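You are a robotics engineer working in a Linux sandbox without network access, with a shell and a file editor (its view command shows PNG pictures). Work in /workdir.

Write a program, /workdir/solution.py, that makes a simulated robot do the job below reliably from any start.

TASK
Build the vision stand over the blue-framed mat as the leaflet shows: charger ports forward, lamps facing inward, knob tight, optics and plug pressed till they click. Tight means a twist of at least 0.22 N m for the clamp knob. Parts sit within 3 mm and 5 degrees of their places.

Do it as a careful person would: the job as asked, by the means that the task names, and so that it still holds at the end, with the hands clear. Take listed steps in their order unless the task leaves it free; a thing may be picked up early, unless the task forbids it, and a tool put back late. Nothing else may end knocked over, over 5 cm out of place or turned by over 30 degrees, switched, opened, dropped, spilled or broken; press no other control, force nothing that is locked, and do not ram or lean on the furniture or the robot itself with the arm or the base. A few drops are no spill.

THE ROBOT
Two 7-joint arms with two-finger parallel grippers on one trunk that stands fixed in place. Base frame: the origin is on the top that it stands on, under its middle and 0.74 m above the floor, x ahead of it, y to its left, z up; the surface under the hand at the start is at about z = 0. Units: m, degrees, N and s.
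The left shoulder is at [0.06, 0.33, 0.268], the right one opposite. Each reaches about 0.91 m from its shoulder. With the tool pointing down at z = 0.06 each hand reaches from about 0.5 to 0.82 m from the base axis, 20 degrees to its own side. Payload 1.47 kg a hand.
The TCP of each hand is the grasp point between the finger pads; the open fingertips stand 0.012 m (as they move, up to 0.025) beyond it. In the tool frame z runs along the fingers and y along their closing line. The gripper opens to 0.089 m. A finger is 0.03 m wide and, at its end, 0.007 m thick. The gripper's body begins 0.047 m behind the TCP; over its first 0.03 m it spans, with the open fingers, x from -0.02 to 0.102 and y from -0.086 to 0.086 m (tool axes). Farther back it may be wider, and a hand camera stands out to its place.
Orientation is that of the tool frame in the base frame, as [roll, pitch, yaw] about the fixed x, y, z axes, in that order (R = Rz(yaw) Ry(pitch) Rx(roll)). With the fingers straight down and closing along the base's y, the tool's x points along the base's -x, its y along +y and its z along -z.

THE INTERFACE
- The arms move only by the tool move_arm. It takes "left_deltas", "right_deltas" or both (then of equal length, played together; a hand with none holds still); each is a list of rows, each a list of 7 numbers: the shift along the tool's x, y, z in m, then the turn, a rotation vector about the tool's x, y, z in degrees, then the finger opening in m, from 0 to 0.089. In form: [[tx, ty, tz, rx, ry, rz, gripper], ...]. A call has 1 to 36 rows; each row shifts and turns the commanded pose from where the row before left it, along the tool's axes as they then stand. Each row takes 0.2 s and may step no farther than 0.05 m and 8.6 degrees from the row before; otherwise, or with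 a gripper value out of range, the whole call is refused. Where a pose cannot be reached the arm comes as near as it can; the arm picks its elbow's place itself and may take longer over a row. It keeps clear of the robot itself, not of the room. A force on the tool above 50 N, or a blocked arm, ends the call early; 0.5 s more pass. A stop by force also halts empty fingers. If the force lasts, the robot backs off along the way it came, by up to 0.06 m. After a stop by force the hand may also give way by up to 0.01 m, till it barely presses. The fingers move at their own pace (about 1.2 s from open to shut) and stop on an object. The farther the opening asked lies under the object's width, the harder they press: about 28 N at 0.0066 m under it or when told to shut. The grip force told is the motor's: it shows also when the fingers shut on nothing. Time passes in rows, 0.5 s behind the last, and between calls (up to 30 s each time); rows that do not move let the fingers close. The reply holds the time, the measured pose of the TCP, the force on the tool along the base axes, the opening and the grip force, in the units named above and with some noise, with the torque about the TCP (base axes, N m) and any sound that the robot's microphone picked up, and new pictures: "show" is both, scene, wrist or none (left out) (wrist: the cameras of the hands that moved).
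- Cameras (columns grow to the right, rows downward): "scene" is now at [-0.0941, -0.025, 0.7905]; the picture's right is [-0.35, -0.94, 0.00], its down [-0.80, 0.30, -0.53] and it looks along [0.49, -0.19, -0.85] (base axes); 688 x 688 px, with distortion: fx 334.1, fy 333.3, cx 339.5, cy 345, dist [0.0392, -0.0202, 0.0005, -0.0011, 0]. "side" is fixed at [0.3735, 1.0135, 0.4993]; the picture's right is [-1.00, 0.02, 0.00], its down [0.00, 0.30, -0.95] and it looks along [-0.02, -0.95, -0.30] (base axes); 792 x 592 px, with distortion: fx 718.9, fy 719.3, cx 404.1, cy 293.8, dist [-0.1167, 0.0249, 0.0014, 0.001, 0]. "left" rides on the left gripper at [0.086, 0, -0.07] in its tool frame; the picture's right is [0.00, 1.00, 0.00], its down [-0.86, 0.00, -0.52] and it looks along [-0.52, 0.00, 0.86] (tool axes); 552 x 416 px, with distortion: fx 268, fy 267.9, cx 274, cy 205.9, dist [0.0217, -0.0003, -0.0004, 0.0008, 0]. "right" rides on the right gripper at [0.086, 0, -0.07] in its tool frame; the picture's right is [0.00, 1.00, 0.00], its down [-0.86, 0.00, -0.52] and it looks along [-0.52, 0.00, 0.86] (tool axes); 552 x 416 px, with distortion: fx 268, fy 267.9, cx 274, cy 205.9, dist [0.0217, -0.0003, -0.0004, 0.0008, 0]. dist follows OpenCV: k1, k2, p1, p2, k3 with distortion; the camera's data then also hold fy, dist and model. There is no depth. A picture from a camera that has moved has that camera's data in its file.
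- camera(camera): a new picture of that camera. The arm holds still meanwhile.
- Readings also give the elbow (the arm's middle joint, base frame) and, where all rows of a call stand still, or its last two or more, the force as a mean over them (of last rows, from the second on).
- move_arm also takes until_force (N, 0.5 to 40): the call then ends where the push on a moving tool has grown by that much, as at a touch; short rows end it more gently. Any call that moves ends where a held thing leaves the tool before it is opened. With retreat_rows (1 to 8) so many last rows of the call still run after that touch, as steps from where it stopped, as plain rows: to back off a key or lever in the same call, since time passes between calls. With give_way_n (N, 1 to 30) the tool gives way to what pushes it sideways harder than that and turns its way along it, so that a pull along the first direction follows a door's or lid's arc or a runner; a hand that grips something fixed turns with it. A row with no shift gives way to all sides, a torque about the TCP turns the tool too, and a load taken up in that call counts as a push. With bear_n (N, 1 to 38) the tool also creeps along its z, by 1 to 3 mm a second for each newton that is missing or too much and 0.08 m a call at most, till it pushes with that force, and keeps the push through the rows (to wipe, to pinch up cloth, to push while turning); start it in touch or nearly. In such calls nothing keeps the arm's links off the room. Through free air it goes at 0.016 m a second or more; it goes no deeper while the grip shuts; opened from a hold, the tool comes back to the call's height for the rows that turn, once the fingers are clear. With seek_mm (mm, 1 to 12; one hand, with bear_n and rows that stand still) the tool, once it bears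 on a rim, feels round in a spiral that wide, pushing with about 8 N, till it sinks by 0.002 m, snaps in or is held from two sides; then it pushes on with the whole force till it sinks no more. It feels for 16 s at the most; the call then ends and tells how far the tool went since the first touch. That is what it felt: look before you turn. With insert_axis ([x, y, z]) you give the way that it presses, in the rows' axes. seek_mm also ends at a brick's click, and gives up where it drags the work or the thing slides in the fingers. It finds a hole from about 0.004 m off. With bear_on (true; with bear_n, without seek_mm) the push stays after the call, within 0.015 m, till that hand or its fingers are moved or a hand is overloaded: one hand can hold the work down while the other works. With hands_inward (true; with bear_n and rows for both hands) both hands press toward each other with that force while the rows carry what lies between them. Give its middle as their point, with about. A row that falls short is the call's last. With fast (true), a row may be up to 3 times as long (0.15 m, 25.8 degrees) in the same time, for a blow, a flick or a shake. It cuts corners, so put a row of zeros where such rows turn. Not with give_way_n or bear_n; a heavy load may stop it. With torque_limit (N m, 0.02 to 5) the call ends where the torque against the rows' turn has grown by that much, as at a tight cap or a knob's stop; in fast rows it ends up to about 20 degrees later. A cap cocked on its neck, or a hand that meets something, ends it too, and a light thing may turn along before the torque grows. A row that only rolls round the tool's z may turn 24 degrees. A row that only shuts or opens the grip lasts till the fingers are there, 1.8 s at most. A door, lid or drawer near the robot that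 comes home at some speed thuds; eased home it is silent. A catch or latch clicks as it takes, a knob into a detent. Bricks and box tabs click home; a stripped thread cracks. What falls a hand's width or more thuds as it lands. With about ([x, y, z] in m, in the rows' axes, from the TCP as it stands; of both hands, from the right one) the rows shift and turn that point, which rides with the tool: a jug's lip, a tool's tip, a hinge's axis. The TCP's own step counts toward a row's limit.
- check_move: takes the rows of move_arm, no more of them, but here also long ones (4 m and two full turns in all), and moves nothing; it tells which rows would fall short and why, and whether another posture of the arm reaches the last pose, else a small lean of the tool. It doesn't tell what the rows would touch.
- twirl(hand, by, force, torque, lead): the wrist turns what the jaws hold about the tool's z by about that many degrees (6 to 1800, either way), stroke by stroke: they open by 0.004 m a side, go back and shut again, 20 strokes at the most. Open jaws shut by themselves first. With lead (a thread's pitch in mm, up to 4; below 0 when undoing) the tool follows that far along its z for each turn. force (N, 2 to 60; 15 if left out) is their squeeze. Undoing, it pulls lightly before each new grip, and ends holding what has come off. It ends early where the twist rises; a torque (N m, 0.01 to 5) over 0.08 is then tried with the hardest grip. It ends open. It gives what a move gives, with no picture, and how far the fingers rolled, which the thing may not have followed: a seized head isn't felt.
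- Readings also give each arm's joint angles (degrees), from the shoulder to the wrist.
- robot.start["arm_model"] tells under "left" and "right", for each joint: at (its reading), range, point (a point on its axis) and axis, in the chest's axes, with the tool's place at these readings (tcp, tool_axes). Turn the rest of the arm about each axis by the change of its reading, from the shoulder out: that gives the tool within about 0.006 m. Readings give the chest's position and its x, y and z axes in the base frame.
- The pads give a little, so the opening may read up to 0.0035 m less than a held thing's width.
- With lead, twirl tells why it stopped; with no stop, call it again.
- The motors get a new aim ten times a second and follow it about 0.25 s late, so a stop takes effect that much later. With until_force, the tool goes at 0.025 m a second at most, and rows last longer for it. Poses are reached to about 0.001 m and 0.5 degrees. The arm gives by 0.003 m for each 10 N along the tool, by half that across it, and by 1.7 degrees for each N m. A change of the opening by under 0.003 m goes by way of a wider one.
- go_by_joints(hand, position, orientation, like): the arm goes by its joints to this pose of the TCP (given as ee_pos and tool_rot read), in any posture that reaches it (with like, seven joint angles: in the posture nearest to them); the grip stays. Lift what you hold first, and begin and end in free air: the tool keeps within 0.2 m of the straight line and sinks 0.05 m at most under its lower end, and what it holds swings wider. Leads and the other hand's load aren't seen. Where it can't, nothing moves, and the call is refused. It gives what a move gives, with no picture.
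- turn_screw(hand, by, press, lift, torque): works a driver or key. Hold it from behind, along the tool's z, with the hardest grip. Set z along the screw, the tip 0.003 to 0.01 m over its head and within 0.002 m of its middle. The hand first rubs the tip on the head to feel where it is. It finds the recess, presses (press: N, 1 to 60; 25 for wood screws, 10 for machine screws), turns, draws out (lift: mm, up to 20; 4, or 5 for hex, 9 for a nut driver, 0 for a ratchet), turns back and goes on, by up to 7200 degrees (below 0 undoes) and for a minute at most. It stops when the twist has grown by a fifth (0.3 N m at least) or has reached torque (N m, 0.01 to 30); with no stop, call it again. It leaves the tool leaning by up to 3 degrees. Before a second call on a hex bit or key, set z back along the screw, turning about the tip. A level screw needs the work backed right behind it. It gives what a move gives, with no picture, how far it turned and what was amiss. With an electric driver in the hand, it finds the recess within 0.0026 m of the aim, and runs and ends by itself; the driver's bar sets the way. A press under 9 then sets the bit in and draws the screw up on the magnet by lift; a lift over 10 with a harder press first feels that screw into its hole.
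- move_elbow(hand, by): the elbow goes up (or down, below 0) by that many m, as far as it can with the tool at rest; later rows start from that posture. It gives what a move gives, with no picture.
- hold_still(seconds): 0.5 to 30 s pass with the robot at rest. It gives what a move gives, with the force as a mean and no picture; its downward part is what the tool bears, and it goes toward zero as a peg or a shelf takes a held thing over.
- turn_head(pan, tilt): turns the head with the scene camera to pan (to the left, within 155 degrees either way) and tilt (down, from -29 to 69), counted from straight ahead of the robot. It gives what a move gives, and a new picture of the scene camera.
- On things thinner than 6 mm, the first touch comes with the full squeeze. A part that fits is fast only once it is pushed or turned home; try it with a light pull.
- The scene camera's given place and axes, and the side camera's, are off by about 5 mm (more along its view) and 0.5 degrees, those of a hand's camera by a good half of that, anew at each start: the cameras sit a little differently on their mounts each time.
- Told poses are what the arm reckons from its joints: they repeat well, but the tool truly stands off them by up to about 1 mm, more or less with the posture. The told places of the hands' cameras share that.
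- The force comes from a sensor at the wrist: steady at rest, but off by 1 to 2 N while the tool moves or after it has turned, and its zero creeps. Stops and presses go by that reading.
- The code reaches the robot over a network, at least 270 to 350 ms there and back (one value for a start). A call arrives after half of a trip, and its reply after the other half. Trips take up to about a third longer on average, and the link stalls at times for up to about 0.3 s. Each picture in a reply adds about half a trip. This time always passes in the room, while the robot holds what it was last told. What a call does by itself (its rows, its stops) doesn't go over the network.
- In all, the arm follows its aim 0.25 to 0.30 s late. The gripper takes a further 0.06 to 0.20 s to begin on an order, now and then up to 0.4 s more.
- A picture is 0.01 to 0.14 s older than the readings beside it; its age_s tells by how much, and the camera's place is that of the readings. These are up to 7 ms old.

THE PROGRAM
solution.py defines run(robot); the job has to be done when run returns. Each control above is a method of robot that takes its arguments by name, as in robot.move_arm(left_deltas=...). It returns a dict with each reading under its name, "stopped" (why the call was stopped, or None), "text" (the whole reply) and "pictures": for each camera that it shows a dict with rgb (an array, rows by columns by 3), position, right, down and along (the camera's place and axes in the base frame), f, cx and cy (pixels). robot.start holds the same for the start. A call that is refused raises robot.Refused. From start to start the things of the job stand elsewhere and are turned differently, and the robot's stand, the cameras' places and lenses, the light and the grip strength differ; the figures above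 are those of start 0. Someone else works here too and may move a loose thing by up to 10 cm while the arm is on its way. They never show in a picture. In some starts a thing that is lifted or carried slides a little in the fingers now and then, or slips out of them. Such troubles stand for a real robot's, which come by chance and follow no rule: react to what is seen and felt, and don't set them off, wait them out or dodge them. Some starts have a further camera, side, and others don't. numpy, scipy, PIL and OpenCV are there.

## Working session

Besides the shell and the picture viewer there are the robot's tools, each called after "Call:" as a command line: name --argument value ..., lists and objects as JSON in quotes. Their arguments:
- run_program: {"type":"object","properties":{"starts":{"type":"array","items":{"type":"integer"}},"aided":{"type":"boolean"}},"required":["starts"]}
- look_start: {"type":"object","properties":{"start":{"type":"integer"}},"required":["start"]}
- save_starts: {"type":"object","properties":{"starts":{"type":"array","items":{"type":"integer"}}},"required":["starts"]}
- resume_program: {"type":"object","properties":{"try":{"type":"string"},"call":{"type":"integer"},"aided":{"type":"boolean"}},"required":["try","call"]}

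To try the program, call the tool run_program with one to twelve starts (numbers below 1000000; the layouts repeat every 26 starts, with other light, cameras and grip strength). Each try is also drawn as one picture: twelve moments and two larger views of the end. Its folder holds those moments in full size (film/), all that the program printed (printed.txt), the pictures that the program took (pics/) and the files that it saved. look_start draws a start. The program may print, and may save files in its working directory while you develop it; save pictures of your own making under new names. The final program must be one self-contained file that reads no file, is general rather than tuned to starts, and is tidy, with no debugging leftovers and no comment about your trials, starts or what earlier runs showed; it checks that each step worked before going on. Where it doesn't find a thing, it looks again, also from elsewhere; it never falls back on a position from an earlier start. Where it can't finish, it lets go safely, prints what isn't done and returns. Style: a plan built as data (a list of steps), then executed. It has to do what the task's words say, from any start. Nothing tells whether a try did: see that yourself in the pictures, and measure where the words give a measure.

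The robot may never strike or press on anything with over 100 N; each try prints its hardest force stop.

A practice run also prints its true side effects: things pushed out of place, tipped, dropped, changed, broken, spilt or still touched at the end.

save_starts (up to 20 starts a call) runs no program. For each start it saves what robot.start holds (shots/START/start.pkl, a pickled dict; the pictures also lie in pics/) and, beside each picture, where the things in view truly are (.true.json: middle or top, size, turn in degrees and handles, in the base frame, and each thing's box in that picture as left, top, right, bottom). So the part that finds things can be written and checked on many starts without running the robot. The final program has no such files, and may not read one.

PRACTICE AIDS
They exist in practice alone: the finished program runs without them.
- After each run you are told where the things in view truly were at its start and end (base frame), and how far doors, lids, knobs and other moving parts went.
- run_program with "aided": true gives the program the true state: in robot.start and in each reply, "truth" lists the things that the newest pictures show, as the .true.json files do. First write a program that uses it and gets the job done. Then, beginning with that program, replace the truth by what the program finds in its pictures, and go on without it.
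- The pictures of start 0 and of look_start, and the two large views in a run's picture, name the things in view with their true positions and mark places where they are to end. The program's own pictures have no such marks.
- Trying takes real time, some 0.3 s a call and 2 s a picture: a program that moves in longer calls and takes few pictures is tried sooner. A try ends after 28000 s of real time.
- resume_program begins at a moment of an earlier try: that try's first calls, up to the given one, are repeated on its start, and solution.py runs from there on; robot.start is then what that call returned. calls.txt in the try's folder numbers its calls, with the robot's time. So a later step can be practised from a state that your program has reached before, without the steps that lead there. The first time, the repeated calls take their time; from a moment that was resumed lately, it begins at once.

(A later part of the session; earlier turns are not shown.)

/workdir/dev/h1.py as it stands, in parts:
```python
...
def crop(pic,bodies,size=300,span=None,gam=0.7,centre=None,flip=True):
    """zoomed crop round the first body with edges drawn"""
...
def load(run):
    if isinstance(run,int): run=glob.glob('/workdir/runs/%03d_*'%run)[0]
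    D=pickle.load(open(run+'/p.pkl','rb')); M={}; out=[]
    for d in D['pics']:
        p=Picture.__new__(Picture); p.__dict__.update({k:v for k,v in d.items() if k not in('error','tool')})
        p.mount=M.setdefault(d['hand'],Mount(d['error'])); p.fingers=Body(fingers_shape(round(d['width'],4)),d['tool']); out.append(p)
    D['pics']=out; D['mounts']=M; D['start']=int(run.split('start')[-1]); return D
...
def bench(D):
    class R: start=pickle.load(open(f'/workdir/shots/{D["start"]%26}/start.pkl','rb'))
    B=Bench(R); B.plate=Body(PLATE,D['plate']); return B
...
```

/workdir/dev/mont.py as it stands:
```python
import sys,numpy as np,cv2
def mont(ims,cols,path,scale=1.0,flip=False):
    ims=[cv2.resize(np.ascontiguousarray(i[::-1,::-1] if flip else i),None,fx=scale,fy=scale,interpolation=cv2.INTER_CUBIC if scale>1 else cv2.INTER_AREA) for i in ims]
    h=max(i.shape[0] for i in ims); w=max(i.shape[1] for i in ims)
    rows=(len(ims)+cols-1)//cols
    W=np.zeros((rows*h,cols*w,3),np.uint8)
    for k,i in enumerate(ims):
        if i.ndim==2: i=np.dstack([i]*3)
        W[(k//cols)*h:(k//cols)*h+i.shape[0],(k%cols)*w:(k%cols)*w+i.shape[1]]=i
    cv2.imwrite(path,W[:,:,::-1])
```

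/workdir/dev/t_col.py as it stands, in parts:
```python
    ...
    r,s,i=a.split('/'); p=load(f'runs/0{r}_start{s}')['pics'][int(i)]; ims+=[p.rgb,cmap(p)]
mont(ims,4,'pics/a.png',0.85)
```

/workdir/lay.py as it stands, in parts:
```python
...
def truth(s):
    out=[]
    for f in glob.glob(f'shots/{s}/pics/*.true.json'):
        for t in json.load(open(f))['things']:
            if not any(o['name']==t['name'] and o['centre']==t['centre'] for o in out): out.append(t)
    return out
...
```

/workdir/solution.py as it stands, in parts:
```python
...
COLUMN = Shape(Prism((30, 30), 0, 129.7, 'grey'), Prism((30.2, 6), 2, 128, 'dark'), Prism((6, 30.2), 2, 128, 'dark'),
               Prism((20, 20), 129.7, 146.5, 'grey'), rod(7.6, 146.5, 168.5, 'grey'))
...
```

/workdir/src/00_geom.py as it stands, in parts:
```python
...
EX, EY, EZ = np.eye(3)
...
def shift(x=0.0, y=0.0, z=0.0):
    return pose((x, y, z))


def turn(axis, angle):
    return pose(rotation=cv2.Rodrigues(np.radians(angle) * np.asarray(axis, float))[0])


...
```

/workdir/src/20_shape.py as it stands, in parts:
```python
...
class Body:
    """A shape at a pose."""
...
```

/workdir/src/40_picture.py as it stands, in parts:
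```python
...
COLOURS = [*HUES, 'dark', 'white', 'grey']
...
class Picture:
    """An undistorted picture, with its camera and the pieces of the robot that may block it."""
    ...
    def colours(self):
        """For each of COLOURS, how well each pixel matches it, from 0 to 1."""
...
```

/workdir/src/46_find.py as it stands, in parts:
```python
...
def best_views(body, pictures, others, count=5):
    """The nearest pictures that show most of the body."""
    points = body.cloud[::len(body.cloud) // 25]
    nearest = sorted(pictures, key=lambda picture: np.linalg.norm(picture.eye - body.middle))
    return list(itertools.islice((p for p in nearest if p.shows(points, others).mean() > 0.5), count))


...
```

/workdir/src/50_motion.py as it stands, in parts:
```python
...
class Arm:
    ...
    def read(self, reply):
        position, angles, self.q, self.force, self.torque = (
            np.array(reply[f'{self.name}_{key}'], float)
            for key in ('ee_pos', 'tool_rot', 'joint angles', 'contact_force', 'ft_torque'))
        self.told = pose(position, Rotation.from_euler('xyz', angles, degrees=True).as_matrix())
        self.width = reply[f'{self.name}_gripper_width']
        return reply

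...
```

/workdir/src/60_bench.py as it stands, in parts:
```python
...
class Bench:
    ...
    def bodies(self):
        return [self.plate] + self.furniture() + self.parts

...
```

```bash
cd /workdir && cat src/45_search.py src/46_find.py src/60_bench.py
```

```text
# ---------------------------------------------------------------- finding shapes by colour

def directions(count):
    """Unit vectors spread evenly over the sphere."""
    z = 1 - (2 * np.arange(count) + 1) / count
    angle = np.arange(count) * np.pi * (3 - np.sqrt(5))
    return np.c_[np.sqrt(1 - z * z) * np.cos(angle), np.sqrt(1 - z * z) * np.sin(angle), z]


class Stencil:
    """Points on a shape that should show its colours, and points beside it that should not."""
    ways = directions(160)

    def __init__(self, shape):
        points, normals, colours = shape.skin
        names = [name for name in COLOURS if name in colours]
        shares = np.array([np.sum(colours == name) ** 0.4 for name in names])
        random = np.random.default_rng(0)
        picks = np.concatenate([random.choice(np.flatnonzero(colours == name), int(130 * share / shares.sum()))
                                for name, share in zip(names, shares)])
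        points, normals, colours = points[picks], normals[picks], colours[picks]
        rim, a, b, rim_colours = shape.creases
        picks = random.choice(len(rim), 40)
        halo = np.r_[points[::2] + 3.5 * MM * normals[::2], (rim + 2.5 * MM * (a + b))[picks]]
        halo_colours = np.r_[colours[::2], rim_colours[picks]]
        telling = ~np.isin(halo_colours, ('any', 'grey'))
        halo, halo_colours = halo[telling], halo_colours[telling]
        self.middle = shape.middle
        self.points = np.insert(np.r_[points, halo], 3, 1, 1).T.astype(np.float32)
        self.colours = np.array([COLOURS.index(name) for name in np.r_[colours, halo_colours]])
        groups = np.r_[colours, ['halo'] * len(halo)]
        self.groups = (groups[:, None] == np.array(names + ['halo'])).astype(np.float32)
        self.weights = np.array([np.r_[np.maximum(normals @ way - 0.1, 0) * ~shape.hides(points, 9 * way),
                                       ~shape.hides(halo - way, 9 * way, 1.5 * MM)]
                                 for way in self.ways], np.float32)

    def scores(self, poses, pictures):
        """How well the colours match at each of the poses (n, 4, 4), from 0 to 1."""
        middles = poses[:, :3, :3] @ self.middle + poses[:, :3, 3]
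        matched, seen, expected = np.zeros((3, len(poses), self.groups.shape[1]))
        for picture in pictures:
            if not picture.within(picture.project(middles), -20).any():
                continue
            way = np.einsum('nji,nj->ni', poses[:, :3, :3], picture.eye - middles)
            weights = self.weights[np.argmax(way @ self.ways.T, 1)]
            weights /= np.linalg.norm(way, axis=1, keepdims=True)
            u, v, depth = np.moveaxis((picture.K @ inverse(picture.T)[:3] @ poses).astype(np.float32)
                                      @ self.points, 1, 0)
            (columns, rows), depth = picture.size, np.maximum(depth, 1e-3)
            u, v = (u / depth + 0.5).astype(np.int32), (v / depth + 0.5).astype(np.int32)
            inside = (u > 0) & (u < columns) & (v > 0) & (v < rows)
            index = (v * columns + u) * inside
            expected = np.maximum(expected, weights @ self.groups)
            weights = weights * (inside & (picture.open_view.take(index) > 0))
            seen += weights @ self.groups
            matched += (weights * picture.colours.take(index + self.colours * rows * columns)) @ self.groups
        share = matched / np.maximum(seen, 0.6 * expected + 1e-6)
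        say = np.sqrt(expected[:, :-1]) + 1e-6
        inside = (np.sum(say * np.sqrt(share[:, :-1]), 1) / say.sum(1)) ** 2
        return inside * (1 - share[:, -1])

    def climb(self, poses, pictures, spread, rounds=6, tries=40):
        """Improve each pose by shrinking random steps; the spread is in mm and degrees."""
        random = np.random.default_rng(0)
        spread = np.r_[np.array(spread[:3]) * MM, np.radians(spread[3:])]
        for shrink in 0.7 ** np.arange(rounds):
            steps = random.normal(size=(tries, 6)) * spread * shrink
            steps[0] = 0
            middles = poses[:, :3, :3] @ self.middle + poses[:, :3, 3]
            tried = np.repeat(poses[:, None], tries, 1)
            tried[..., :3, :3] = Rotation.from_rotvec(steps[:, 3:]).as_matrix() @ tried[..., :3, :3]
            tried[..., :3, 3] = middles[:, None] + steps[:, :3] - tried[..., :3, :3] @ self.middle
            scores = self.scores(tried.reshape(-1, 4, 4), pictures).reshape(len(poses), tries)
            poses = tried[np.arange(len(poses)), scores.argmax(1)]
        return poses, scores.max(1)


stencil_of = cache(Stencil)


def colour_spots(pictures, colour, heights, size, places, count):
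    """Where among the places the pictures agree best on a patch of that colour and size, at those heights."""
    cell = 3 * MM
    (x0, y0), (x1, y1) = places[:, :2].min(0) - 0.03, places[:, :2].max(0) + 0.03
    grid = np.moveaxis(np.mgrid[x0:x1:cell, y0:y1:cell, 0:1], 0, -1)[:, :, 0]
    total = seen = 0
    for picture, height in itertools.product(pictures, heights):
        pixels = picture.project(grid + height * EZ)
        clear = picture.sample(picture.open_view, pixels) * ramp(np.linalg.norm(grid - picture.eye, axis=2), 1.2, 0.3)
        total += clear * picture.sample(picture.colours[COLOURS.index(colour)].astype(np.float32), pixels)
        seen += clear
    agreed = (total / (seen + 0.3)) ** 2
    near, wide = (ndimage.gaussian_filter(agreed, size / cell * k) for k in (0.3, 0.6))
    spots = near - 0.8 * wide
    peaks = (spots == ndimage.maximum_filter(spots, 5)) & (spots > 0.003)
    peaks = grid[peaks][np.argsort(-spots[peaks])] + np.mean(heights) * EZ
    return peaks[cKDTree(places[:, :2]).query(peaks[:, :2])[0] < 0.025][:count]


def find_plate(pictures):
    """The base plate, found by its blue frame and coloured rings, or None."""
    spots = colour_spots(pictures, 'blue', [DECK], 0.13, lattice((-0.1, -0.7), (0.8, 0.7), 0.03), 4)
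    if not len(spots):
        return None
    poses = np.array([pose(spot) @ turn(EZ, yaw) for spot in spots for yaw in range(0, 360, 15)])
    poses, scores = stencil_of(PLATE).climb(poses, pictures, (12, 12, 0, 0, 0, 8), rounds=8)
    return Body(PLATE, poses[scores.argmax()]) if scores.max() > 0.3 else None


@dataclass(eq=False)
class Part(Body):
    """A part as it was seen, and how well the pictures bore it out."""
    kind: Kind
    rating: float = 1.0

    @property
    def tilt(self):
        return angle_between(self.T[:3, 2], EZ)

    def at(self, T):
        return Part(self.shape, T, self.kind, self.rating)

    def collides(self, bodies):
        return any(np.mean(body.distance(self.cloud) < MM) > 0.35 for body in self.beside(bodies, 0))


def best_views(body, pictures, others, count=5):
    """The nearest pictures that show most of the body."""
    points = body.cloud[::len(body.cloud) // 25]
    nearest = sorted(pictures, key=lambda picture: np.linalg.norm(picture.eye - body.middle))
    return list(itertools.islice((p for p in nearest if p.shows(points, others).mean() > 0.5), count))


def rated(part, pictures, others):
    colour = stencil_of(part.shape).scores(part.T[None], pictures)[0]
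    edges = edge_support(part, pictures, others)
    part = Part(part.shape, part.T, part.kind, np.sqrt(colour) * edges)
    part.info = (round(colour, 2), round(edges, 2), len(pictures))
    return part


def levelled(part, others):
    """The part set upright where it is, on the table or on what is under it."""
    R = turn(EZ, heading(part.T[:, 0]))
    T = pose(part.middle) @ R @ pose(-part.shape.middle)
    foot = apply(T, part.shape.cloud[part.shape.cloud[:, 2] < MM])
    tops = [0.0] + [top for body in part.beside(others, 0)
                    if body.distance(np.c_[foot[:, :2], 0 * foot[:, 2] + (top := body.T[2, 3] + body.shape.prisms[0].top)]).min() < 2 * MM]
    T[2, 3] = min(tops, key=lambda top: abs(top - T[2, 3]))
    return part.at(T)


def settle(part, pictures, others):
    """The part's pose made exact by the edges in the pictures that show it best."""
    pictures = best_views(part, pictures, others)
    if len(pictures) < 2:
        return Part(part.shape, part.T, part.kind, 0.0)
    others = part.beside(others, 0.12)
    if part.tilt < 1:
        return rated(part.at(fit(levelled(part, others), pictures, (3, 3, 0.3, 0, 0, 8), others).T), pictures, others)
    poses, _ = stencil_of(part.shape).climb(part.T[None], pictures, (1.5, 1.5, 1.5, 8, 8, 8))
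    return rated(part.at(fit(part.at(poses[0]), pictures, (3, 3, 3, 12, 12, 12), others).T), pictures, others)


def sightings(kind, pictures, places, others, upright):
    """The best guesses at where a part of this kind stands upright, or lies in some other way."""
    stencil, (middle, size) = stencil_of(kind.shape), kind.patch
    if upright:
        levels = [middle[2] + size[2] * (np.array([-0.3, 0, 0.3]) if size[2] > 0.05 else np.zeros(1))]
        attitudes, spread = kind.attitudes([0]), (size[0] / MM / 6 + 2, size[0] / MM / 6 + 2, 4, 0, 0, 10)
    else:
        levels = [[size.min() / 2 + lift] for lift in (0, 0.014, 0.028)]
        attitudes, spread = kind.attitudes([45, 90, 135, 180]), (*[size.max() / MM / 10 + 2] * 3, 14, 14, 14)
    spots = np.vstack([colour_spots(pictures, kind.colour, heights, np.sqrt(size[0] * size[1]), places, 12)
                       for heights in levels])
    starts = []
    for spot in thinned(spots, 0.012):
        if all(body.distance(spot[None])[0] > 2 * MM for body in others):
            poses = pose(spot) @ attitudes @ pose(-middle)
            starts.extend(poses[np.argsort(-stencil.scores(poses, pictures))[:3]])
    if not starts:
        return []
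    poses, scores = stencil.climb(np.array(starts), pictures, spread, tries=30)
    found = []
    for index in np.argsort(-scores):
        part = Part(kind.shape, poses[index], kind)
        twins = sum(np.linalg.norm(part.middle - other.middle) < 0.01 for other in found)
        if scores[index] > 0.08 and len(found) < 6 and twins < 3 and not part.collides(others):
            found.append(settle(part, pictures, others))
    return found


# ---------------------------------------------------------------- the workplace as seen

def views(target, distance, azimuths, slants):
    """Camera poses that look at the target toward these azimuths, slanted so far from straight down."""
    return [pose(target) @ turn(EZ, azimuth + 90) @ turn(EX, 180 - slant) @ shift(z=-distance)
            for slant in slants for azimuth in azimuths]


class Bench:
    """Both arms, and what is known of the workplace."""

    def __init__(self, robot):
        self.robot = robot
        self.arms = left, right = Arm(robot, 'left'), Arm(robot, 'right')
        left.other, right.other = right, left
        self.plate = self.active = None
        self.parts = []
        self.overview = []

    def furniture(self):
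        return ([Body(shape, self.plate.T @ T) for shape, T in FURNITURE]
                + [Body(MAST_FOOT, pose())] + [arm.foot for arm in self.arms])

    def bodies(self):
        return [self.plate] + self.furniture() + self.parts

    def room(self, floor=0.175):
        return Room(np.vstack([body.cloud for body in self.bodies()]), self.plate.T @ WALL, floor)

    def look(self, eyes, arms=None, ease=1.0):
        """A picture from the first of these camera poses that one of the arms takes with ease, or None."""
        room = self.room()
        for eye in eyes:
            T = eye @ inverse(HAND_CAMERA)
            if self.arms[0].tool_slack(T[:3, 3], T[:3, :3], room, OPEN) < 0:
                continue
            options = [(*posture, arm) for arm in arms or self.arms if (posture := arm.choose_posture([T], room))]
            for q, awkward, arm in sorted(options, key=lambda o: o[1] + 0.4 * (o[2] is not self.active)):
                if awkward < ease:
                    try:
                        self.use(arm).travel(q, room)
                    except Trouble:
                        continue
                    return arm.picture()
        return None

    def use(self, arm):
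        arm.other.park(self.room())
        self.active = arm
        return arm

    def table_points(self):
        """A grid over the part of the table where loose things can be."""
        grid = np.mgrid[TABLE_LOW[0]:TABLE_HIGH[0]:0.02, TABLE_LOW[1]:TABLE_HIGH[1]:0.02, 0:1].reshape(3, -1).T
        points = apply(self.plate.T, grid[(grid[:, 0] < 0.21) | (abs(grid[:, 1]) > 0.21)])
        return points[np.all([body.distance(points) > 0 for body in self.furniture()], 0)]

    def explore(self, pictures, points, interest):
        """Take the picture that adds most to what the pictures show of the points."""
        for picture in pictures:
            near = ramp(np.linalg.norm(points - picture.eye, axis=1), 0.55, 0.35)
            framed = picture.within(picture.project(points))
            interest = interest * (1 - near * (0.25 * framed + 0.4 * picture.shows(points, self.furniture())))
        targets = thinned(points[interest > 0.3 * interest.max()], 0.1)
        eyes = [eye for target in targets for eye in views(target, 0.33, range(0, 360, 45), (15, 35))]

        def gain(eye):
            x, y, z = apply(inverse(eye), points).T
            framed = (abs(x) < 0.95 * z) & (y > -0.7 * z) & (y < 0.3 * z)
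            fresh = min(np.linalg.norm(eye[:3, 3] - picture.eye) for picture in pictures)
            return interest @ (framed * ramp(np.sqrt(x * x + y * y + z * z), 0.55, 0.35)) * ramp(fresh, 0, 0.15)

        return self.look(sorted(eyes, key=gain, reverse=True))

    def calibrate(self, arm, pictures):
        """Find how the arm's camera sits on its mount, and where the plate is, from views all round it."""
        matches = []
        for picture in pictures:
            poses, _ = stencil_of(PLATE).climb(self.plate.T[None], [picture], (6, 6, 0, 0, 0, 1.5))
            alone = fit(Body(PLATE, poses[0]), [picture], (9, 9, 9, 2, 2, 2), reaches=(6, 4, 2, 2))
            matches.append(Match(alone, picture, 2))
        level = shift(*self.plate.T[:2, 3], DECK) @ turn(EZ, heading(self.plate.T[:, 0]))

        def misses(x):
            arm.mount.error = nudge(x[:6])
            return np.concatenate([match.misses(level @ nudge(x[6:])) for match in matches])

        x, weights = np.zeros(12), np.concatenate([match.weights for match in matches]) / 20
        for tolerance in (20, 5, 1, 1):
            x = solve(misses, weights, x, [4 * MM] * 3 + [0.01] * 3 + [0.1, 0.1, 0.5 * MM, 1e-3, 1e-3, 0.1], tolerance)
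        self.plate = Body(PLATE, level @ nudge(x[6:]))
        return np.median(abs(misses(x)))
```

```bash
cd /workdir && cat src/50_motion.py; cat dev/spy.py dev/e10.py dev/h1.py dev/t_find.py lay.py
```

```text
# ---------------------------------------------------------------- moving the arms

REST = np.array([-115.0, -30, 0, 125, 0, 85, 0])


class Trouble(Exception):
    """Something that was tried did not work."""


class Room:
    """What an arm must keep off: all below a floor, the wall behind the table, and a cloud of points."""

    def __init__(self, points, wall, floor):
        self.points, self.wall, self.floor = points, wall, floor
        self.tree = cKDTree(points)

    def distance(self, points, limit):
        nearest = np.minimum(self.tree.query(points, distance_upper_bound=limit)[0], limit)
        return np.min([nearest, points[..., 2] - self.floor, -apply(inverse(self.wall), points)[..., 0]], 0)

    def near(self, point, reach):
        return self.points[self.tree.query_ball_point(point, reach)]


def gaps(a, b):
    """The gap between each sphere of a (n, i, 4) and each of b (n, j, 4)."""
    squares = (np.sum(a[..., :3] ** 2, -1)[..., None] + np.sum(b[..., :3] ** 2, -1)[..., None, :]
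               - 2 * a[..., :3] @ transposed(b[..., :3]))
    return np.sqrt(np.maximum(squares, 0)) - a[..., 3, None] - b[..., None, :, 3]


@cache
def sparse_cloud(shape):
    return thinned(np.r_[shape.creases[0], shape.skin[0]], 14 * MM)


class Arm:
    """One arm: its readings, its clearances and its moves."""
    SELF_GAP, NEIGHBOUR_GAP, ROOM_GAP, TOOL_GAP = 14 * MM, 42 * MM, 20 * MM, 14 * MM
    PACE = np.array([1.0, 1.0, 0.8, 0.8, 0.6, 0.6, 0.4])
    MAY_MEET = (LIMB_LINKS[:, None] - LIMB_LINKS >= 3) | ((LIMB_LINKS[:, None] == 6) & (LIMB_LINKS == 4))

    def __init__(self, robot, name):
        self.robot, self.name = robot, name
        self.chain = Chain(robot.start['arm_model'][name], robot.start['chest position'])
        self.foot = Body(ARM_FOOT, pose(self.chain.shoulder * [1, 1, 0]))
        self.mount = Mount()
        self.other = None
        self.load = None
        self.opening = OPEN
        self.reckoning = pose()
        self.read(robot.start)
        self.waiting = self.spheres(self.q)[0]

    def read(self, reply):
        position, angles, self.q, self.force, self.torque = (
            np.array(reply[f'{self.name}_{key}'], float)
            for key in ('ee_pos', 'tool_rot', 'joint angles', 'contact_force', 'ft_torque'))
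        self.told = pose(position, Rotation.from_euler('xyz', angles, degrees=True).as_matrix())
        self.width = reply[f'{self.name}_gripper_width']
        return reply

    @property
    def T(self):
        """The tool's pose, in agreement with the place told for its camera in the last picture."""
        return self.told @ self.reckoning

    def picture(self, *poses):
        """Go straight through the poses, if any, and take a picture at rest."""
        if poses:
            self.glide(*poses)
        data = self.play(self.still(1), show='wrist')['pictures'][self.name]
        self.reckoning = inverse(self.told) @ camera_pose(data) @ inverse(HAND_CAMERA)
        spheres = np.r_[self.spheres(self.q)[0, LIMB_LINKS < 5], self.neighbours]
        return Picture(data, self.mount, spheres, Body(fingers_shape(round(self.width, 3)), self.T))

    # Clearances

    def spheres(self, q):
        origins, axes = self.chain.frames(q)
        middles = origins[:, LIMB_LINKS] + np.einsum('nkij,kj->nki', axes[:, LIMB_LINKS], LIMB_BEADS[:, :3])
        return np.insert(middles, 3, LIMB_BEADS[:, 3], 2)

    @property
    def neighbours(self):
        """The mast, and the other arm where it waits while this one works."""
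        return np.r_[self.other.waiting, MAST_BEADS]

    def limb_slack(self, q, room):
        """For each posture, how much more room the links have than they need."""
        own = self.spheres(q)
        limbs = own[:, (LIMB_LINKS > 0) & (LIMB_LINKS < 6)]
        return np.min([gaps(own, own)[:, self.MAY_MEET].min(1) - self.SELF_GAP,
                       gaps(own, self.neighbours).min((1, 2)) - self.NEIGHBOUR_GAP,
                       (room.distance(limbs[..., :3], 0.09) - limbs[..., 3]).min(1) - self.ROOM_GAP], 0)

    def tool_slack(self, positions, rotations, room, opening=None, load=None):
        """For each tool pose, how much more room the gripper and its load have than they need."""
        points = sparse_cloud(gripper_shape(round(opening or self.width, 2)))
        load = load or self.load
        if load:
            points = np.r_[points, apply(load.T, sparse_cloud(load.shape))]
        points = points @ transposed(rotations) + positions[..., None, :]
        return room.distance(points, 0.03).min(-1) - self.TOOL_GAP

    def slack(self, q, room):
        origins, axes = self.chain.frames(q)
        return np.minimum(self.limb_slack(q, room), self.tool_slack(origins[:, 6], axes[:, 6], room))

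    def choose_posture(self, poses, room, near=None):
        """A posture at the first pose from which the tool can go on through the others.

        Gives it with a measure of its awkwardness, or None.
        """
        near = self.q if near is None else near
        options = self.chain.postures(poses[-1], 7.0)
        if not len(options):
            return None
        slack = self.limb_slack(options, room)
        ends = np.minimum(options - self.chain.low, self.chain.high - options)
        awkward = (2 * ramp(slack, 0.02, 0) + np.sum(ramp(ends, 20, 0) ** 2, 1) + ramp(options[:, 3], 55, 25)
                   + 0.5 * ramp(abs(options[:, 1]), 12, 0) + 0.5 * ramp(abs(options[:, 5]), 15, 0)
                   + 2 * ramp(options[:, 3], 155, 172) + 2 * ramp(options[:, 1], -55, -90)
                   + ramp(abs(options[:, 0]), 115, 160) + np.sum((options[:, [2, 4]] / 120) ** 2, 1))
        travel = np.linalg.norm((options - near) * self.PACE, axis=1) / 250
        for index in [i for i in np.argsort(awkward + travel) if slack[i] > 0][:12:2]:
            path = [options[index]]
            for T in poses[-2::-1]:
                path.append(self.chain.follow(path[-1], T))
                if path[-1] is None or abs(path[-1] - path[-2]).max() > 50:
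                    break
            else:
                if self.limb_slack(np.array(path), room).min() > 0:
                    return path[-1], awkward[index]
        return None

    # Moves through free air

    def route(self, goal, room):
        """Postures that lead to the goal along clear straight lines of the joints, or None."""
        floor = np.minimum(self.slack(np.array([self.q, goal]), room) - MM, 0)

        def clear(a, b):
            line = np.linspace(a, b, 2 + int(np.linalg.norm((b - a) * self.PACE) / 2))
            nearness = [ramp(np.linalg.norm((line - end) * self.PACE, axis=1), 25, 8) for end in (self.q, goal)]
            needed = np.min(floor[:, None] * nearness, 0)
            return all(np.all(self.slack(line[part], room) >= needed[part])
                       for part in (slice(len(line) // 2 % 5, None, 5), slice(None)))

        def raised(q):
            higher = self.chain.follow(q, shift(z=0.1) @ self.chain.forward(q))
            return [[q]] + ([[q, higher]] if higher is not None and clear(q, higher) else [])

        def nearest(tree, q):
            return min(tree, key=lambda branch: np.linalg.norm((branch[-1] - q) * self.PACE))

        def shortened(path):
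            if len(path) == 1:
                return []
            skip = next(i for i in range(len(path) - 1, 0, -1) if i == 1 or clear(path[0], path[i]))
            return [path[skip]] + shortened(path[skip:])

        if clear(self.q, goal):
            return [goal]
        trees = raised(self.q), raised(goal)
        for out, back in itertools.product(*trees):
            if len(out + back) > 2 and clear(out[-1], back[-1]):
                return shortened(out + back[::-1])
        random = np.random.default_rng(0)
        for count in range(300):
            aim = self.q + random.random() * (goal - self.q)
            aim[1:6] += random.random() * (REST[1:6] - aim[1:6])
            aim = np.clip(aim + random.normal(size=7) * (6 + count / 12), self.chain.low + 15, self.chain.high - 15)
            if self.slack(aim, room)[0] < 0:
                continue
            branches = [nearest(tree, aim) for tree in trees]
            reached = [clear(branch[-1], aim) for branch in branches]
            if all(reached):
                return shortened(branches[0] + [aim] + branches[1][::-1])
            for tree, branch in itertools.compress(zip(trees, branches), reached):
                tree.append(branch + [aim])
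        return None

    def legs(self, a, b):
        """Cut a line of the joints into legs on which the tool keeps near a straight line."""
        tcp = self.chain.frames(np.linspace(a, b, 9))[0][:, 6]
        bulge = np.linalg.norm(tcp - np.linspace(tcp[0], tcp[-1], 9), axis=1).max()
        if bulge < 0.12 and tcp[:, 2].min() > min(tcp[0, 2], tcp[-1, 2]) - 0.03:
            return [b]
        return self.legs(a, (a + b) / 2) + self.legs((a + b) / 2, b)

    def swing(self, q):
        """Go to a posture by the joints or, if that is refused, along the tool's path."""
        T = self.chain.forward(q)
        angles = Rotation.from_matrix(T[:3, :3]).as_euler('xyz', degrees=True)
        try:
            reply = self.read(self.robot.go_by_joints(
                hand=self.name, position=T[:3, 3].tolist(), orientation=angles.tolist(), like=q.tolist()))
        except self.robot.Refused:
            line = np.linspace(self.q, q, 2 + int(abs(q - self.q).max() / 12))
            return self.glide(*map(self.chain.forward, line[1:]), step=0.04, swing=8.0)
        if reply['stopped']:
            raise Trouble(f'the {self.name} arm was stopped: {reply["stopped"]}')

    def travel(self, goal, room):
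        """Go to a posture by a clear route, which is planned anew where the arm has strayed from it."""
        for _ in range(4):
            route = self.route(goal, room)
            if route is None:
                break
            for q in [q for a, b in itertools.pairwise([self.q] + route) for q in self.legs(a, b)][:-1]:
                self.swing(q)
                if abs(self.spheres(q) - self.spheres(self.q)).max() > 0.03:
                    break
            else:
                return self.swing(goal)
        raise Trouble(f'the {self.name} arm has no clear way')

    def park(self, room):
        if abs(self.q - REST).max() > 20:
            self.travel(REST, room)
        self.waiting = self.spheres(self.q)[0]

    # Straight moves

    def rows(self, *poses, step=0.02, swing=6.0):
        """Rows that lead from where the tool is through the poses."""
        rows = []
        for a, b in itertools.pairwise((self.T, *poses)):
            distance, angle = apart(a, b)
            count = int(max(1, np.ceil(distance / step), np.ceil(angle / swing)))
            whole = step_of(inverse(a) @ b)
            for i in range(count):
                row = step_of(inverse(nudge(whole * i / count)) @ nudge(whole * (i + 1) / count))
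                rows.append([*row[:3].tolist(), *np.degrees(row[3:]).tolist(), self.opening])
        return rows

    def still(self, count):
        return [[0.0] * 6 + [self.opening]] * count

    def play(self, rows, **options):
        for first in range(0, len(rows), 36):
            reply = self.read(self.robot.move_arm(**{f'{self.name}_deltas': rows[first:first + 36]}, **options))
            if reply['stopped']:
                break
        return reply

    def glide(self, *poses, **pace):
        reply = self.play(self.rows(*poses, **pace))
        if reply['stopped'] or 'out of reach' in reply['text']:
            raise Trouble(f'the {self.name} arm fell short: {reply["stopped"] or "out of reach"}')

    def grip(self, opening):
        self.opening = float(np.clip(opening, 0, OPEN))
        return self.play(self.still(1))


import time as _time, pickle as _pickle
np.set_printoptions(precision=2,suppress=True,linewidth=200)
_LOG=open('log.txt','w')
def log(*a): print(*a,file=_LOG,flush=True)
class Spy:
    def __init__(s,robot): s._r=robot; s.start=robot.start; s.Refused=robot.Refused; s.n=0; s.t0=_time.time(); s.truth=robot.start.get('truth'); s.last=robot.start; s.inside=0
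    def __getattr__(s,name):
        def call(**kw):
            s.n+=1; t=_time.time()
            h=kw.get('hand') or kw.get('camera') or ('left' if 'left_deltas' in kw else 'right')
            opts={k:v for k,v in kw.items() if k not in('hand','camera','left_deltas','right_deltas','position','orientation','like')}
            rows=kw.get(h+'_deltas')
            head=f'  #{s.n} {name} {h[0]} '+(f'{len(rows)}r ' if rows else '')+(str(opts) if opts else '')
            try: o=getattr(s._r,name)(**kw)
            except s.Refused as e: log(head,'REFUSED',np.array(kw.get('like',[])),e); s.n-=1; raise
            s.inside+=_time.time()-t
            if 'truth' in o and o['truth']: s.truth=o['truth']
            notes=[l for l in o['text'].split('\n') if not l.startswith(('left_','right_','chest','head','clock','left joints allow','right joints allow','truth','taken'))]
            if h+'_ee_pos' in o:
                s.last=o
                dq=' dq%.0f'%abs(np.array(kw['like'])-o[h+'_joint angles']).max()+' q'+str(np.round(o[h+'_joint angles']).astype(int)) if 'like' in kw else ''
                log(head,'t',o['clock'],'p',np.array(o[h+'_ee_pos'])*1000,'F',np.array(o[h+'_contact_force']),'M',np.array(o[h+'_ft_torque']),'w',round(o[h+'_gripper_width']*1000,1),o[h+'_grip_force'],dq,*notes)
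            else: log(head,*[n[:300] for n in notes])
            return o
        return call
def slim(p):
    return dict(rgb=p.rgb,K=p.K,size=p.size,told=p.told,error=p.mount.error,spheres=p.spheres,hand=getattr(p,'hand',None),width=getattr(p,'width',None),tool=p.fingers.T if p.fingers else None,tag=getattr(p,'tag',None),q=getattr(p,'q',None),n=getattr(p,'n',None),extra=getattr(p,'extra',None))
PICS=[]
_pic=Arm.picture
def _picture(self,*a,**k):
    p=_pic(self,*a,**k); p.hand=self.name; p.width=self.width; p.q=self.q; p.n=self.robot.n; PICS.append(p); log('    pic',len(PICS)-1); return p
Arm.picture=_picture
def dump(**extra): _pickle.dump(dict(pics=[slim(p) for p in PICS],**extra),open('p.pkl','wb'))
import traceback as _tb
def guarded(f):
    def run(robot):
        robot=Spy(robot)
        try: f(robot)
        except Exception as e: log(_tb.format_exc()); print('CRASH',repr(e)[:150])
        print(round(_time.time()-robot.t0),round(robot.inside),_time.strftime('%X'))
    return run
@guarded
def run(robot):
    B=Bench(robot)
    B.plate=find_plate([Picture(robot.start['pictures'][c],Mount()) for c in ('scene','left','right')])
    plates={}; TR=[]
    try:
      for arm in B.arms:
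        c=B.plate.T[:3,3]; a=heading(c-arm.chain.shoulder); ps=[]; B.use(arm)
        for da,sl in ((-80,25),(0,42),(80,25),(170,15)):
            p=B.look(views(c,0.32,a+da+np.array([0,-20,20,-40,40]),[sl,sl+10,sl-10]),[arm])
            if p: p.tag='cal'; ps.append(p); TR.append(robot.truth)
        r=B.calibrate(arm,ps); plates[arm.name]=B.plate.T
        print(arm.name,len(ps),round(r,2),end=' ')
      P=B.table_points(); L=apply(inverse(B.plate.T),P)
      for k in range(10):
        p=B.explore(PICS,P,ramp(L[:,1],0.48,0.36)*ramp(L[:,0],-0.4,-0.3)); p.tag='sur'; TR.append(robot.truth); print(p.hand[0],end='')
    finally:
        dump(plate=B.plate.T,plates=plates,truth=TR)
import glob,os,time
for f in sorted(glob.glob('/workdir/src/*.py')): exec(compile(open(f).read(),f,'exec'))
for f in ('dev/pic0.py','dev/mont.py'): exec(open('/workdir/'+f).read())
import pickle
sys.path.insert(0,'/workdir')
np.set_printoptions(precision=2,suppress=True,linewidth=170)
def crop(pic,bodies,size=300,span=None,gam=0.7,centre=None,flip=True):
    """zoomed crop round the first body with edges drawn"""
    b=bodies[0] if bodies else None
    c3=b.middle if centre is None else centre
    c=pic.project(c3); r=(span or b.shape.radius*1.25)/pic.pixel_size(c3); k=size/(2*r)
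    im=cv2.warpAffine(pic.rgb,np.array([[k,0,size/2-k*c[0]],[0,k,size/2-k*c[1]]]),(size,size),flags=cv2.INTER_CUBIC)
    im=(255*(im/255.)**gam).astype(np.uint8)
    for b in bodies:
        p,t,bd=b.shape.edges(apply(inverse(b.T),pic.eye)); uv=(pic.project(p,b.T)-c)*k+size/2
        for u,x in zip(uv,bd):
            if abs(u).max()<5000: cv2.circle(im,tuple(np.round(u*4).astype(int).tolist()),3,(0,255,255) if x else (255,0,255),-1,cv2.LINE_AA,2)
    return np.ascontiguousarray(im[::-1,::-1]) if flip else im
def ortho(pic,T,xr,yr,res,grid=10,gam=0.7):
    p=Pic.__new__(Pic); p.rgb=pic.rgb; p.f=np.diag(pic.K)[:2]; p.c=pic.K[:2,2]; p.dist=np.zeros(5); p.T=pic.T
    return p.ortho(T,xr,yr,res,grid,gam)
def label(im,t): cv2.putText(im,t,(2,im.shape[0]-4),0,0.42,(0,0,0),3); cv2.putText(im,t,(2,im.shape[0]-4),0,0.42,(255,255,0),1); return im
def load(run):
    if isinstance(run,int): run=glob.glob('/workdir/runs/%03d_*'%run)[0]
    D=pickle.load(open(run+'/p.pkl','rb')); M={}; out=[]
    for d in D['pics']:
        p=Picture.__new__(Picture); p.__dict__.update({k:v for k,v in d.items() if k not in('error','tool')})
        p.mount=M.setdefault(d['hand'],Mount(d['error'])); p.fingers=Body(fingers_shape(round(d['width'],4)),d['tool']); out.append(p)
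    D['pics']=out; D['mounts']=M; D['start']=int(run.split('start')[-1]); return D
def measure(shape,obs,spread=(3,3,0,0,0,3),jit=0.3,prior=1.0,reach=2,masked=True,only=False,quiet=False):
    """obs: list of (T, pictures, others). Prints fitted prism dimensions."""
    K=len(shape.prisms); rows=[];res=[];W=[]; npic=sum(len(o[1]) for o in obs); n=6*K+6*len(obs)+3*npic+1; k=0
    for gi,(T,pics,others) in enumerate(obs):
        for p in pics:
            m=Match(Body(shape,T),p,reach,others,masked); P=m.points; k+=1
            if not len(P): continue
            r=m.misses(T); G=np.array([(m.misses(T@pose(1e-4*e))-r)*10 for e in np.eye(3)]).T  # px per mm
            J=np.zeros((len(P),n)); done=np.zeros(len(P),bool)
            for i,pr in list(enumerate(shape.prisms))[::-1]:
                mid=np.full(len(P),(pr.top+pr.bottom)/2)
                on=(abs(pr.distance(P[:,0],P[:,1],mid))<1e-6)&(P[:,2]>pr.bottom-1e-6)&(P[:,2]<pr.top+1e-6)&~done; done|=on
                d=(P[:,:2]-pr.at)/pr.half; rod_=abs(pr.corner-pr.half[0])<1e-9
                J[on,6*i]=((G[:,0]*d[:,0]+rod_*G[:,1]*d[:,1])/2)[on]; J[on,6*i+1]=0 if rod_ else (G[:,1]*d[:,1]/2)[on]
                J[on,6*i+2]=G[on,0]*(pr.at[0]!=0); J[on,6*i+3]=G[on,1]*(pr.at[1]!=0)
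                thin=pr.top-pr.bottom<0.3*MM
                J[on,6*i+4]=(G[:,2]*(abs(P[:,2]-pr.bottom)<1e-6))[on]*(not thin); J[on,6*i+5]=(G[:,2]*(abs(P[:,2]-pr.top)<1e-6))[on]*(not thin)
            pv=pose(apply(T,shape.middle))
            for a in range(6):
                e=np.zeros(6); e[a]=1e-4 if a<3 else np.radians(.1); J[:,6*K+6*gi+a]=(m.misses(pv@nudge(e)@inverse(pv)@T)-r)*10
            o=6*K+6*len(obs)+3*(k-1); J[:,o:o+3]=G
            a,b=[p.sample(p.smooth,(m.targets+s*2*m.normals)[None])[0].mean(1) for s in(1,-1)]; J[:,-1]=(a-b)/(a+b+10)
            rows.append(J);res.append(r);W.append(m.weights*(m.bounding if only else 1))
    J=np.vstack(rows);r=np.concatenate(res);W=np.concatenate(W)
    sp=np.r_[[prior]*(6*K),list(spread)*len(obs),[jit]*(3*npic),1]+1e-6; x=np.zeros(n)
    for tol in (reach,reach,1,1,.7,.7,.7):
        w=W/(1+((r+J@x)/tol)**2)**2; H=J.T*w@J+np.diag(sp**-2); x=-np.linalg.solve(H,J.T*w@r)
    sd=np.sqrt(np.diag(np.linalg.inv(H)))
    print('res %.3f -> %.3f  bias %.2f'%(np.median(abs(r[W>.2])),np.median(abs((r+J@x)[W>.2])),x[-1]))
    if not quiet:
      for i,pr in enumerate(shape.prisms):
        v=np.r_[2*pr.half,pr.at,pr.bottom,pr.top]/MM
        print('  ',pr.colour,' '.join('%s %.4g>%.2f'%(nm,a,a+d) for nm,a,d,s in zip(('sx','sy','x','y','z0','z1'),v,x[6*i:],sd[6*i:]) if s<0.5*prior))
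    return x
def recal(D,quiet=True):
    B=Bench.__new__(Bench); D['plates']={}
    for h,m in D['mounts'].items():
        B.plate=Body(PLATE,D['plate']); a=Arm.__new__(Arm); a.mount=m; e=step_of(m.error)
        r=B.calibrate(a,[p for p in D['pics'] if p.hand==h and p.tag=='cal']); D['plates'][h]=B.plate.T
        if not quiet: print(D['start'],h,round(r,2),(step_of(m.error)-e)*1e3,B.plate.T[:3,3]*1e3)
    return D
import lay
NAMES={'side lamp':'side lamp','charger':'demo charger','purple pin':None}
def bench(D):
    class R: start=pickle.load(open(f'/workdir/shots/{D["start"]%26}/start.pkl','rb'))
    B=Bench(R); B.plate=Body(PLATE,D['plate']); return B
def miss(part,s):
    nm=part.kind.name; nm='corner peg' if 'peg' in nm else NAMES.get(nm,nm)
    ts=[t for t in lay.truth(s%26) if t['name']==nm]
    if not ts: return 0,0,0
    t=min(ts,key=lambda t:np.linalg.norm(part.middle-t['centre']))
    dy={'side lamp':-90,'part nest':90,'demo charger':90,'camera arm':90}.get(nm,0); per=360/part.kind.sides if part.kind.sides else 0
    return np.linalg.norm(part.middle-t['centre'])*1e3,part.tilt-t['tilt'],((heading(part.T[:,0])-t['yaw']-dy+per/2)%per-per/2 if per and not t['tilt'] else 0)
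exec(open('dev/h1.py').read())
for s in sys.argv[1:]:
    D=load(f'runs/013_start{s}'); B=bench(D); P=B.table_points(); O=B.bodies(); t0=time.time()
    for k in dict.fromkeys(KIT):
        out=[]
        for up in (True,False):
            if not up and not(k in PEGS.values() or k in (LAMP,PLUG)): continue
            f=sorted(sightings(k,D['pics'],P,O,up),key=lambda p:-p.rating)
            good=[p for p in f if miss(p,int(s))[0]<8]; bad=[p for p in f if p not in good]
            out.append(('%.2f %s %.1f/%.0f/%.0f'%(good[0].rating,'%.2f,%.2f,%d'%getattr(good[0],'info',(0,0,0)),*miss(good[0],int(s))) if good else '-')+' x'+('%.2f'%bad[0].rating if bad else '-'))
        print(s,k.name,*out,sep=' | ')
    print(time.time()-t0)
import json,glob,pickle
import numpy as np
def truth(s):
    out=[]
    for f in glob.glob(f'shots/{s}/pics/*.true.json'):
        for t in json.load(open(f))['things']:
            if not any(o['name']==t['name'] and o['centre']==t['centre'] for o in out): out.append(t)
    return out
if __name__=='__main__':
    import collections
    D=collections.defaultdict(list)
    for s in range(26):
        T=truth(s)
        d=pickle.load(open(f'shots/{s}/start.pkl','rb'))
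        print(s,len(T),d['left_ee_pos'],d['right_ee_pos'],d['head pan, tilt'],[ (t['name'],t['tilt']) for t in T if t.get('tilt',0)])
        for t in T: D[t['name']].append(t['centre']+[t['yaw']]+t['size'])
    for k,v in D.items():
        v=np.array(v); print(k,len(v),v.min(0),v.max(0))
```

View /workdir/start0/pics/000_scene.png

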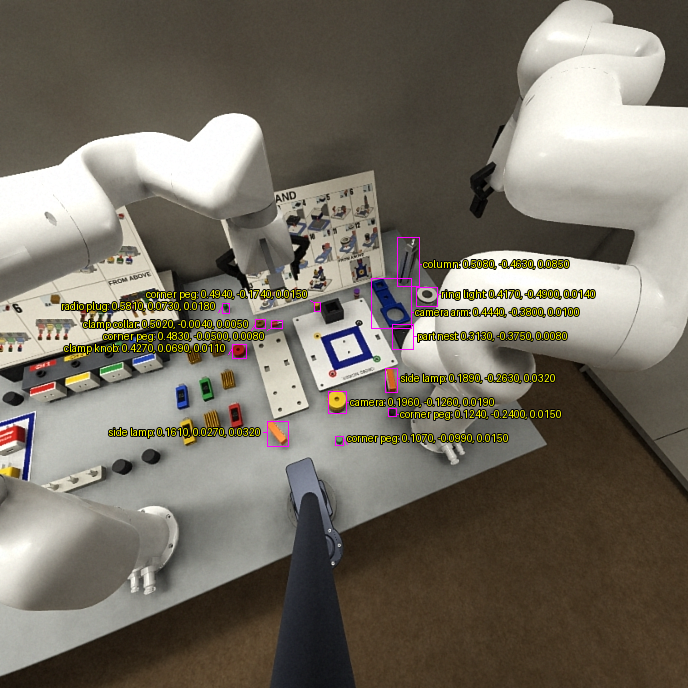

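```bash
cd /workdir && ls pics runs runs/013_start0; python3 -c "
import lay
for t in lay.truth(3): print(t)
"
```

```text
pics:
a.png
b.png

runs:
003_start0
004_start3
005_start3
006_start4
007_start3
008_start20
009_start20
009_start3
009_start5
010_start3
010_start8
011_start10
011_start11
011_start16
011_start3
011_start8
012_start0
012_start1
012_start2
012_start4
013_start0
013_start1
013_start12
013_start14
013_start17
013_start20
013_start22
013_start4
013_start5
013_start6
013_start7
013_start9

runs/013_start0:
calls.txt
film
film.png
log.txt
p.pkl
pics
printed.txt
solution.py
{'name': 'corner peg', 'centre': [0.203, -0.02, 0.015], 'size': [0.016, 0.016, 0.03], 'yaw': 42.0, 'tilt': 0, 'foot_top_z': [0.0, 0.03], 'box': [489, 386, 503, 412]}
{'name': 'corner peg', 'centre': [0.255, 0.075, 0.015], 'size': [0.016, 0.016, 0.03], 'yaw': -43.0, 'tilt': 0, 'foot_top_z': [0.0, 0.03], 'box': [442, 419, 456, 442]}
{'name': 'corner peg', 'centre': [0.139, 0.11, 0.015], 'size': [0.016, 0.016, 0.03], 'yaw': -18.0, 'tilt': 0, 'foot_top_z': [0.0, 0.03], 'box': [550, 438, 568, 469]}
{'name': 'corner peg', 'centre': [0.513, 0.002, 0.015], 'size': [0.016, 0.016, 0.03], 'yaw': 42.0, 'tilt': 0, 'foot_top_z': [0.0, 0.03], 'box': [235, 382, 250, 407]}
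{'name': 'side lamp', 'centre': [0.48, 0.189, 0.032], 'size': [0.016, 0.054, 0.064], 'yaw': -17.0, 'tilt': 0, 'foot_top_z': [0.0, 0.064], 'box': [184, 416, 233, 491]}
{'name': 'side lamp', 'centre': [0.206, 0.185, 0.032], 'size': [0.016, 0.054, 0.064], 'yaw': 131.0, 'tilt': 0, 'foot_top_z': [0.0, 0.064], 'box': [468, 433, 523, 508]}
{'name': 'part nest', 'centre': [0.141, -0.171, 0.008], 'size': [0.06, 0.062, 0.016], 'yaw': -40.0, 'tilt': 0, 'foot_top_z': [0.0, 0.016], 'box': [509, 346, 570, 378]}
{'name': 'demo charger', 'centre': [0.275, -0.293, 0.015], 'size': [0.052, 0.05, 0.03], 'yaw': 53.0, 'tilt': 0, 'foot_top_z': [0.0, 0.03], 'box': [428, 311, 470, 342]}
{'name': 'column', 'centre': [0.504, -0.322, 0.085], 'size': [0.03, 0.03, 0.169], 'yaw': 111.0, 'tilt': 0, 'foot_top_z': [0.0, 0.169], 'box': [299, 224, 322, 328]}
{'name': 'camera arm', 'centre': [0.444, -0.23, 0.01], 'size': [0.066, 0.166, 0.019], 'yaw': -90.0, 'tilt': 0, 'foot_top_z': [0.0, 0.019], 'box': [280, 327, 393, 352]}
{'name': 'clamp collar', 'centre': [0.376, 0.204, 0.005], 'size': [0.026, 0.026, 0.01], 'yaw': 33.0, 'tilt': 0, 'foot_top_z': [0.0, 0.01], 'box': [299, 487, 326, 511]}
{'name': 'clamp knob', 'centre': [0.492, 0.088, 0.011], 'size': [0.034, 0.034, 0.022], 'yaw': -93.0, 'tilt': 0, 'foot_top_z': [0.0, 0.022], 'box': [225, 415, 251, 445]}
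{'name': 'ring light', 'centre': [0.024, -0.226, 0.014], 'size': [0.058, 0.058, 0.027], 'yaw': 158.0, 'tilt': 0, 'foot_top_z': [0.0, 0.027], 'box': [597, 332, 626, 362]}
{'name': 'lens', 'centre': [0.581, -0.313, 0.021], 'size': [0.036, 0.036, 0.042], 'yaw': 35.0, 'tilt': 0, 'foot_top_z': [0.0, 0.042], 'box': [262, 298, 276, 318]}
{'name': 'camera', 'centre': [0.128, -0.049, 0.019], 'size': [0.044, 0.044, 0.037], 'yaw': 12.0, 'tilt': 0, 'foot_top_z': [0.0, 0.037], 'box': [538, 369, 576, 411]}
{'name': 'radio plug', 'centre': [0.227, -0.147, 0.018], 'size': [0.016, 0.016, 0.035], 'yaw': 63.0, 'tilt': 0, 'foot_top_z': [0.0, 0.035], 'box': [472, 346, 484, 372]}
```

```bash
cd /workdir && cat dev/t_col.py; cat > dev/t_c2.py <<'E'
exec(open('dev/h1.py').read())
ims=[]
for s in (0,5,6,9):
    D=load(f'runs/013_start{s}'); B=bench(D)
    t=[t for t in lay.truth(s) if t['name']=='column'][0]
    b=Body(COLUMN.shape,shift(*t['centre'][:2])@turn(EZ,t['yaw']))
    ps=best_views(b,D['pics'],B.bodies(),4); print(s,len(ps),t['centre'])
    for p in (ps+ps[-1:]*4)[:4]:
        ims.append(crop(p,[],190,span=0.1,centre=b.middle,gam=1))
        q=Picture.__new__(Picture); q.__dict__.update(p.__dict__); q.rgb=np.dstack([(p.colours[COLOURS.index(c)]*255).astype(np.uint8) for c in ('dark','white','dark')])
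        ims.append(crop(q,[],190,span=0.1,centre=b.middle,gam=1))
cv2.imwrite('pics/a.png',np.vstack([np.hstack(ims[i:i+8]) for i in range(0,len(ims),8)])[...,::-1])
E
python3 dev/t_c2.py
```

```text
exec(open('dev/h1.py').read())
PAL=np.array([(255,0,0),(255,128,0),(160,130,60),(255,255,0),(0,255,0),(0,0,255),(200,0,255),(0,0,0),(255,255,255),(128,128,128)],float)
def cmap(p):
    c=p.colours.astype(float); c[-1]=np.maximum(c[-1]-c[-2],0)
    return (np.einsum('kij,kc->ijc',c,PAL)/np.maximum(c.sum(0),1)[...,None]+np.maximum(1-c.sum(0),0)[...,None]*[0,160,160]).astype(np.uint8)
ims=[]
for a in sys.argv[1:]:
    r,s,i=a.split('/'); p=load(f'runs/0{r}_start{s}')['pics'][int(i)]; ims+=[p.rgb,cmap(p)]
mont(ims,4,'pics/a.png',0.85)
0 4 [0.508, -0.463, 0.085]
5 4 [0.363, -0.297, 0.085]
6 4 [0.512, -0.431, 0.085]
9 4 [0.494, -0.33, 0.085]
```

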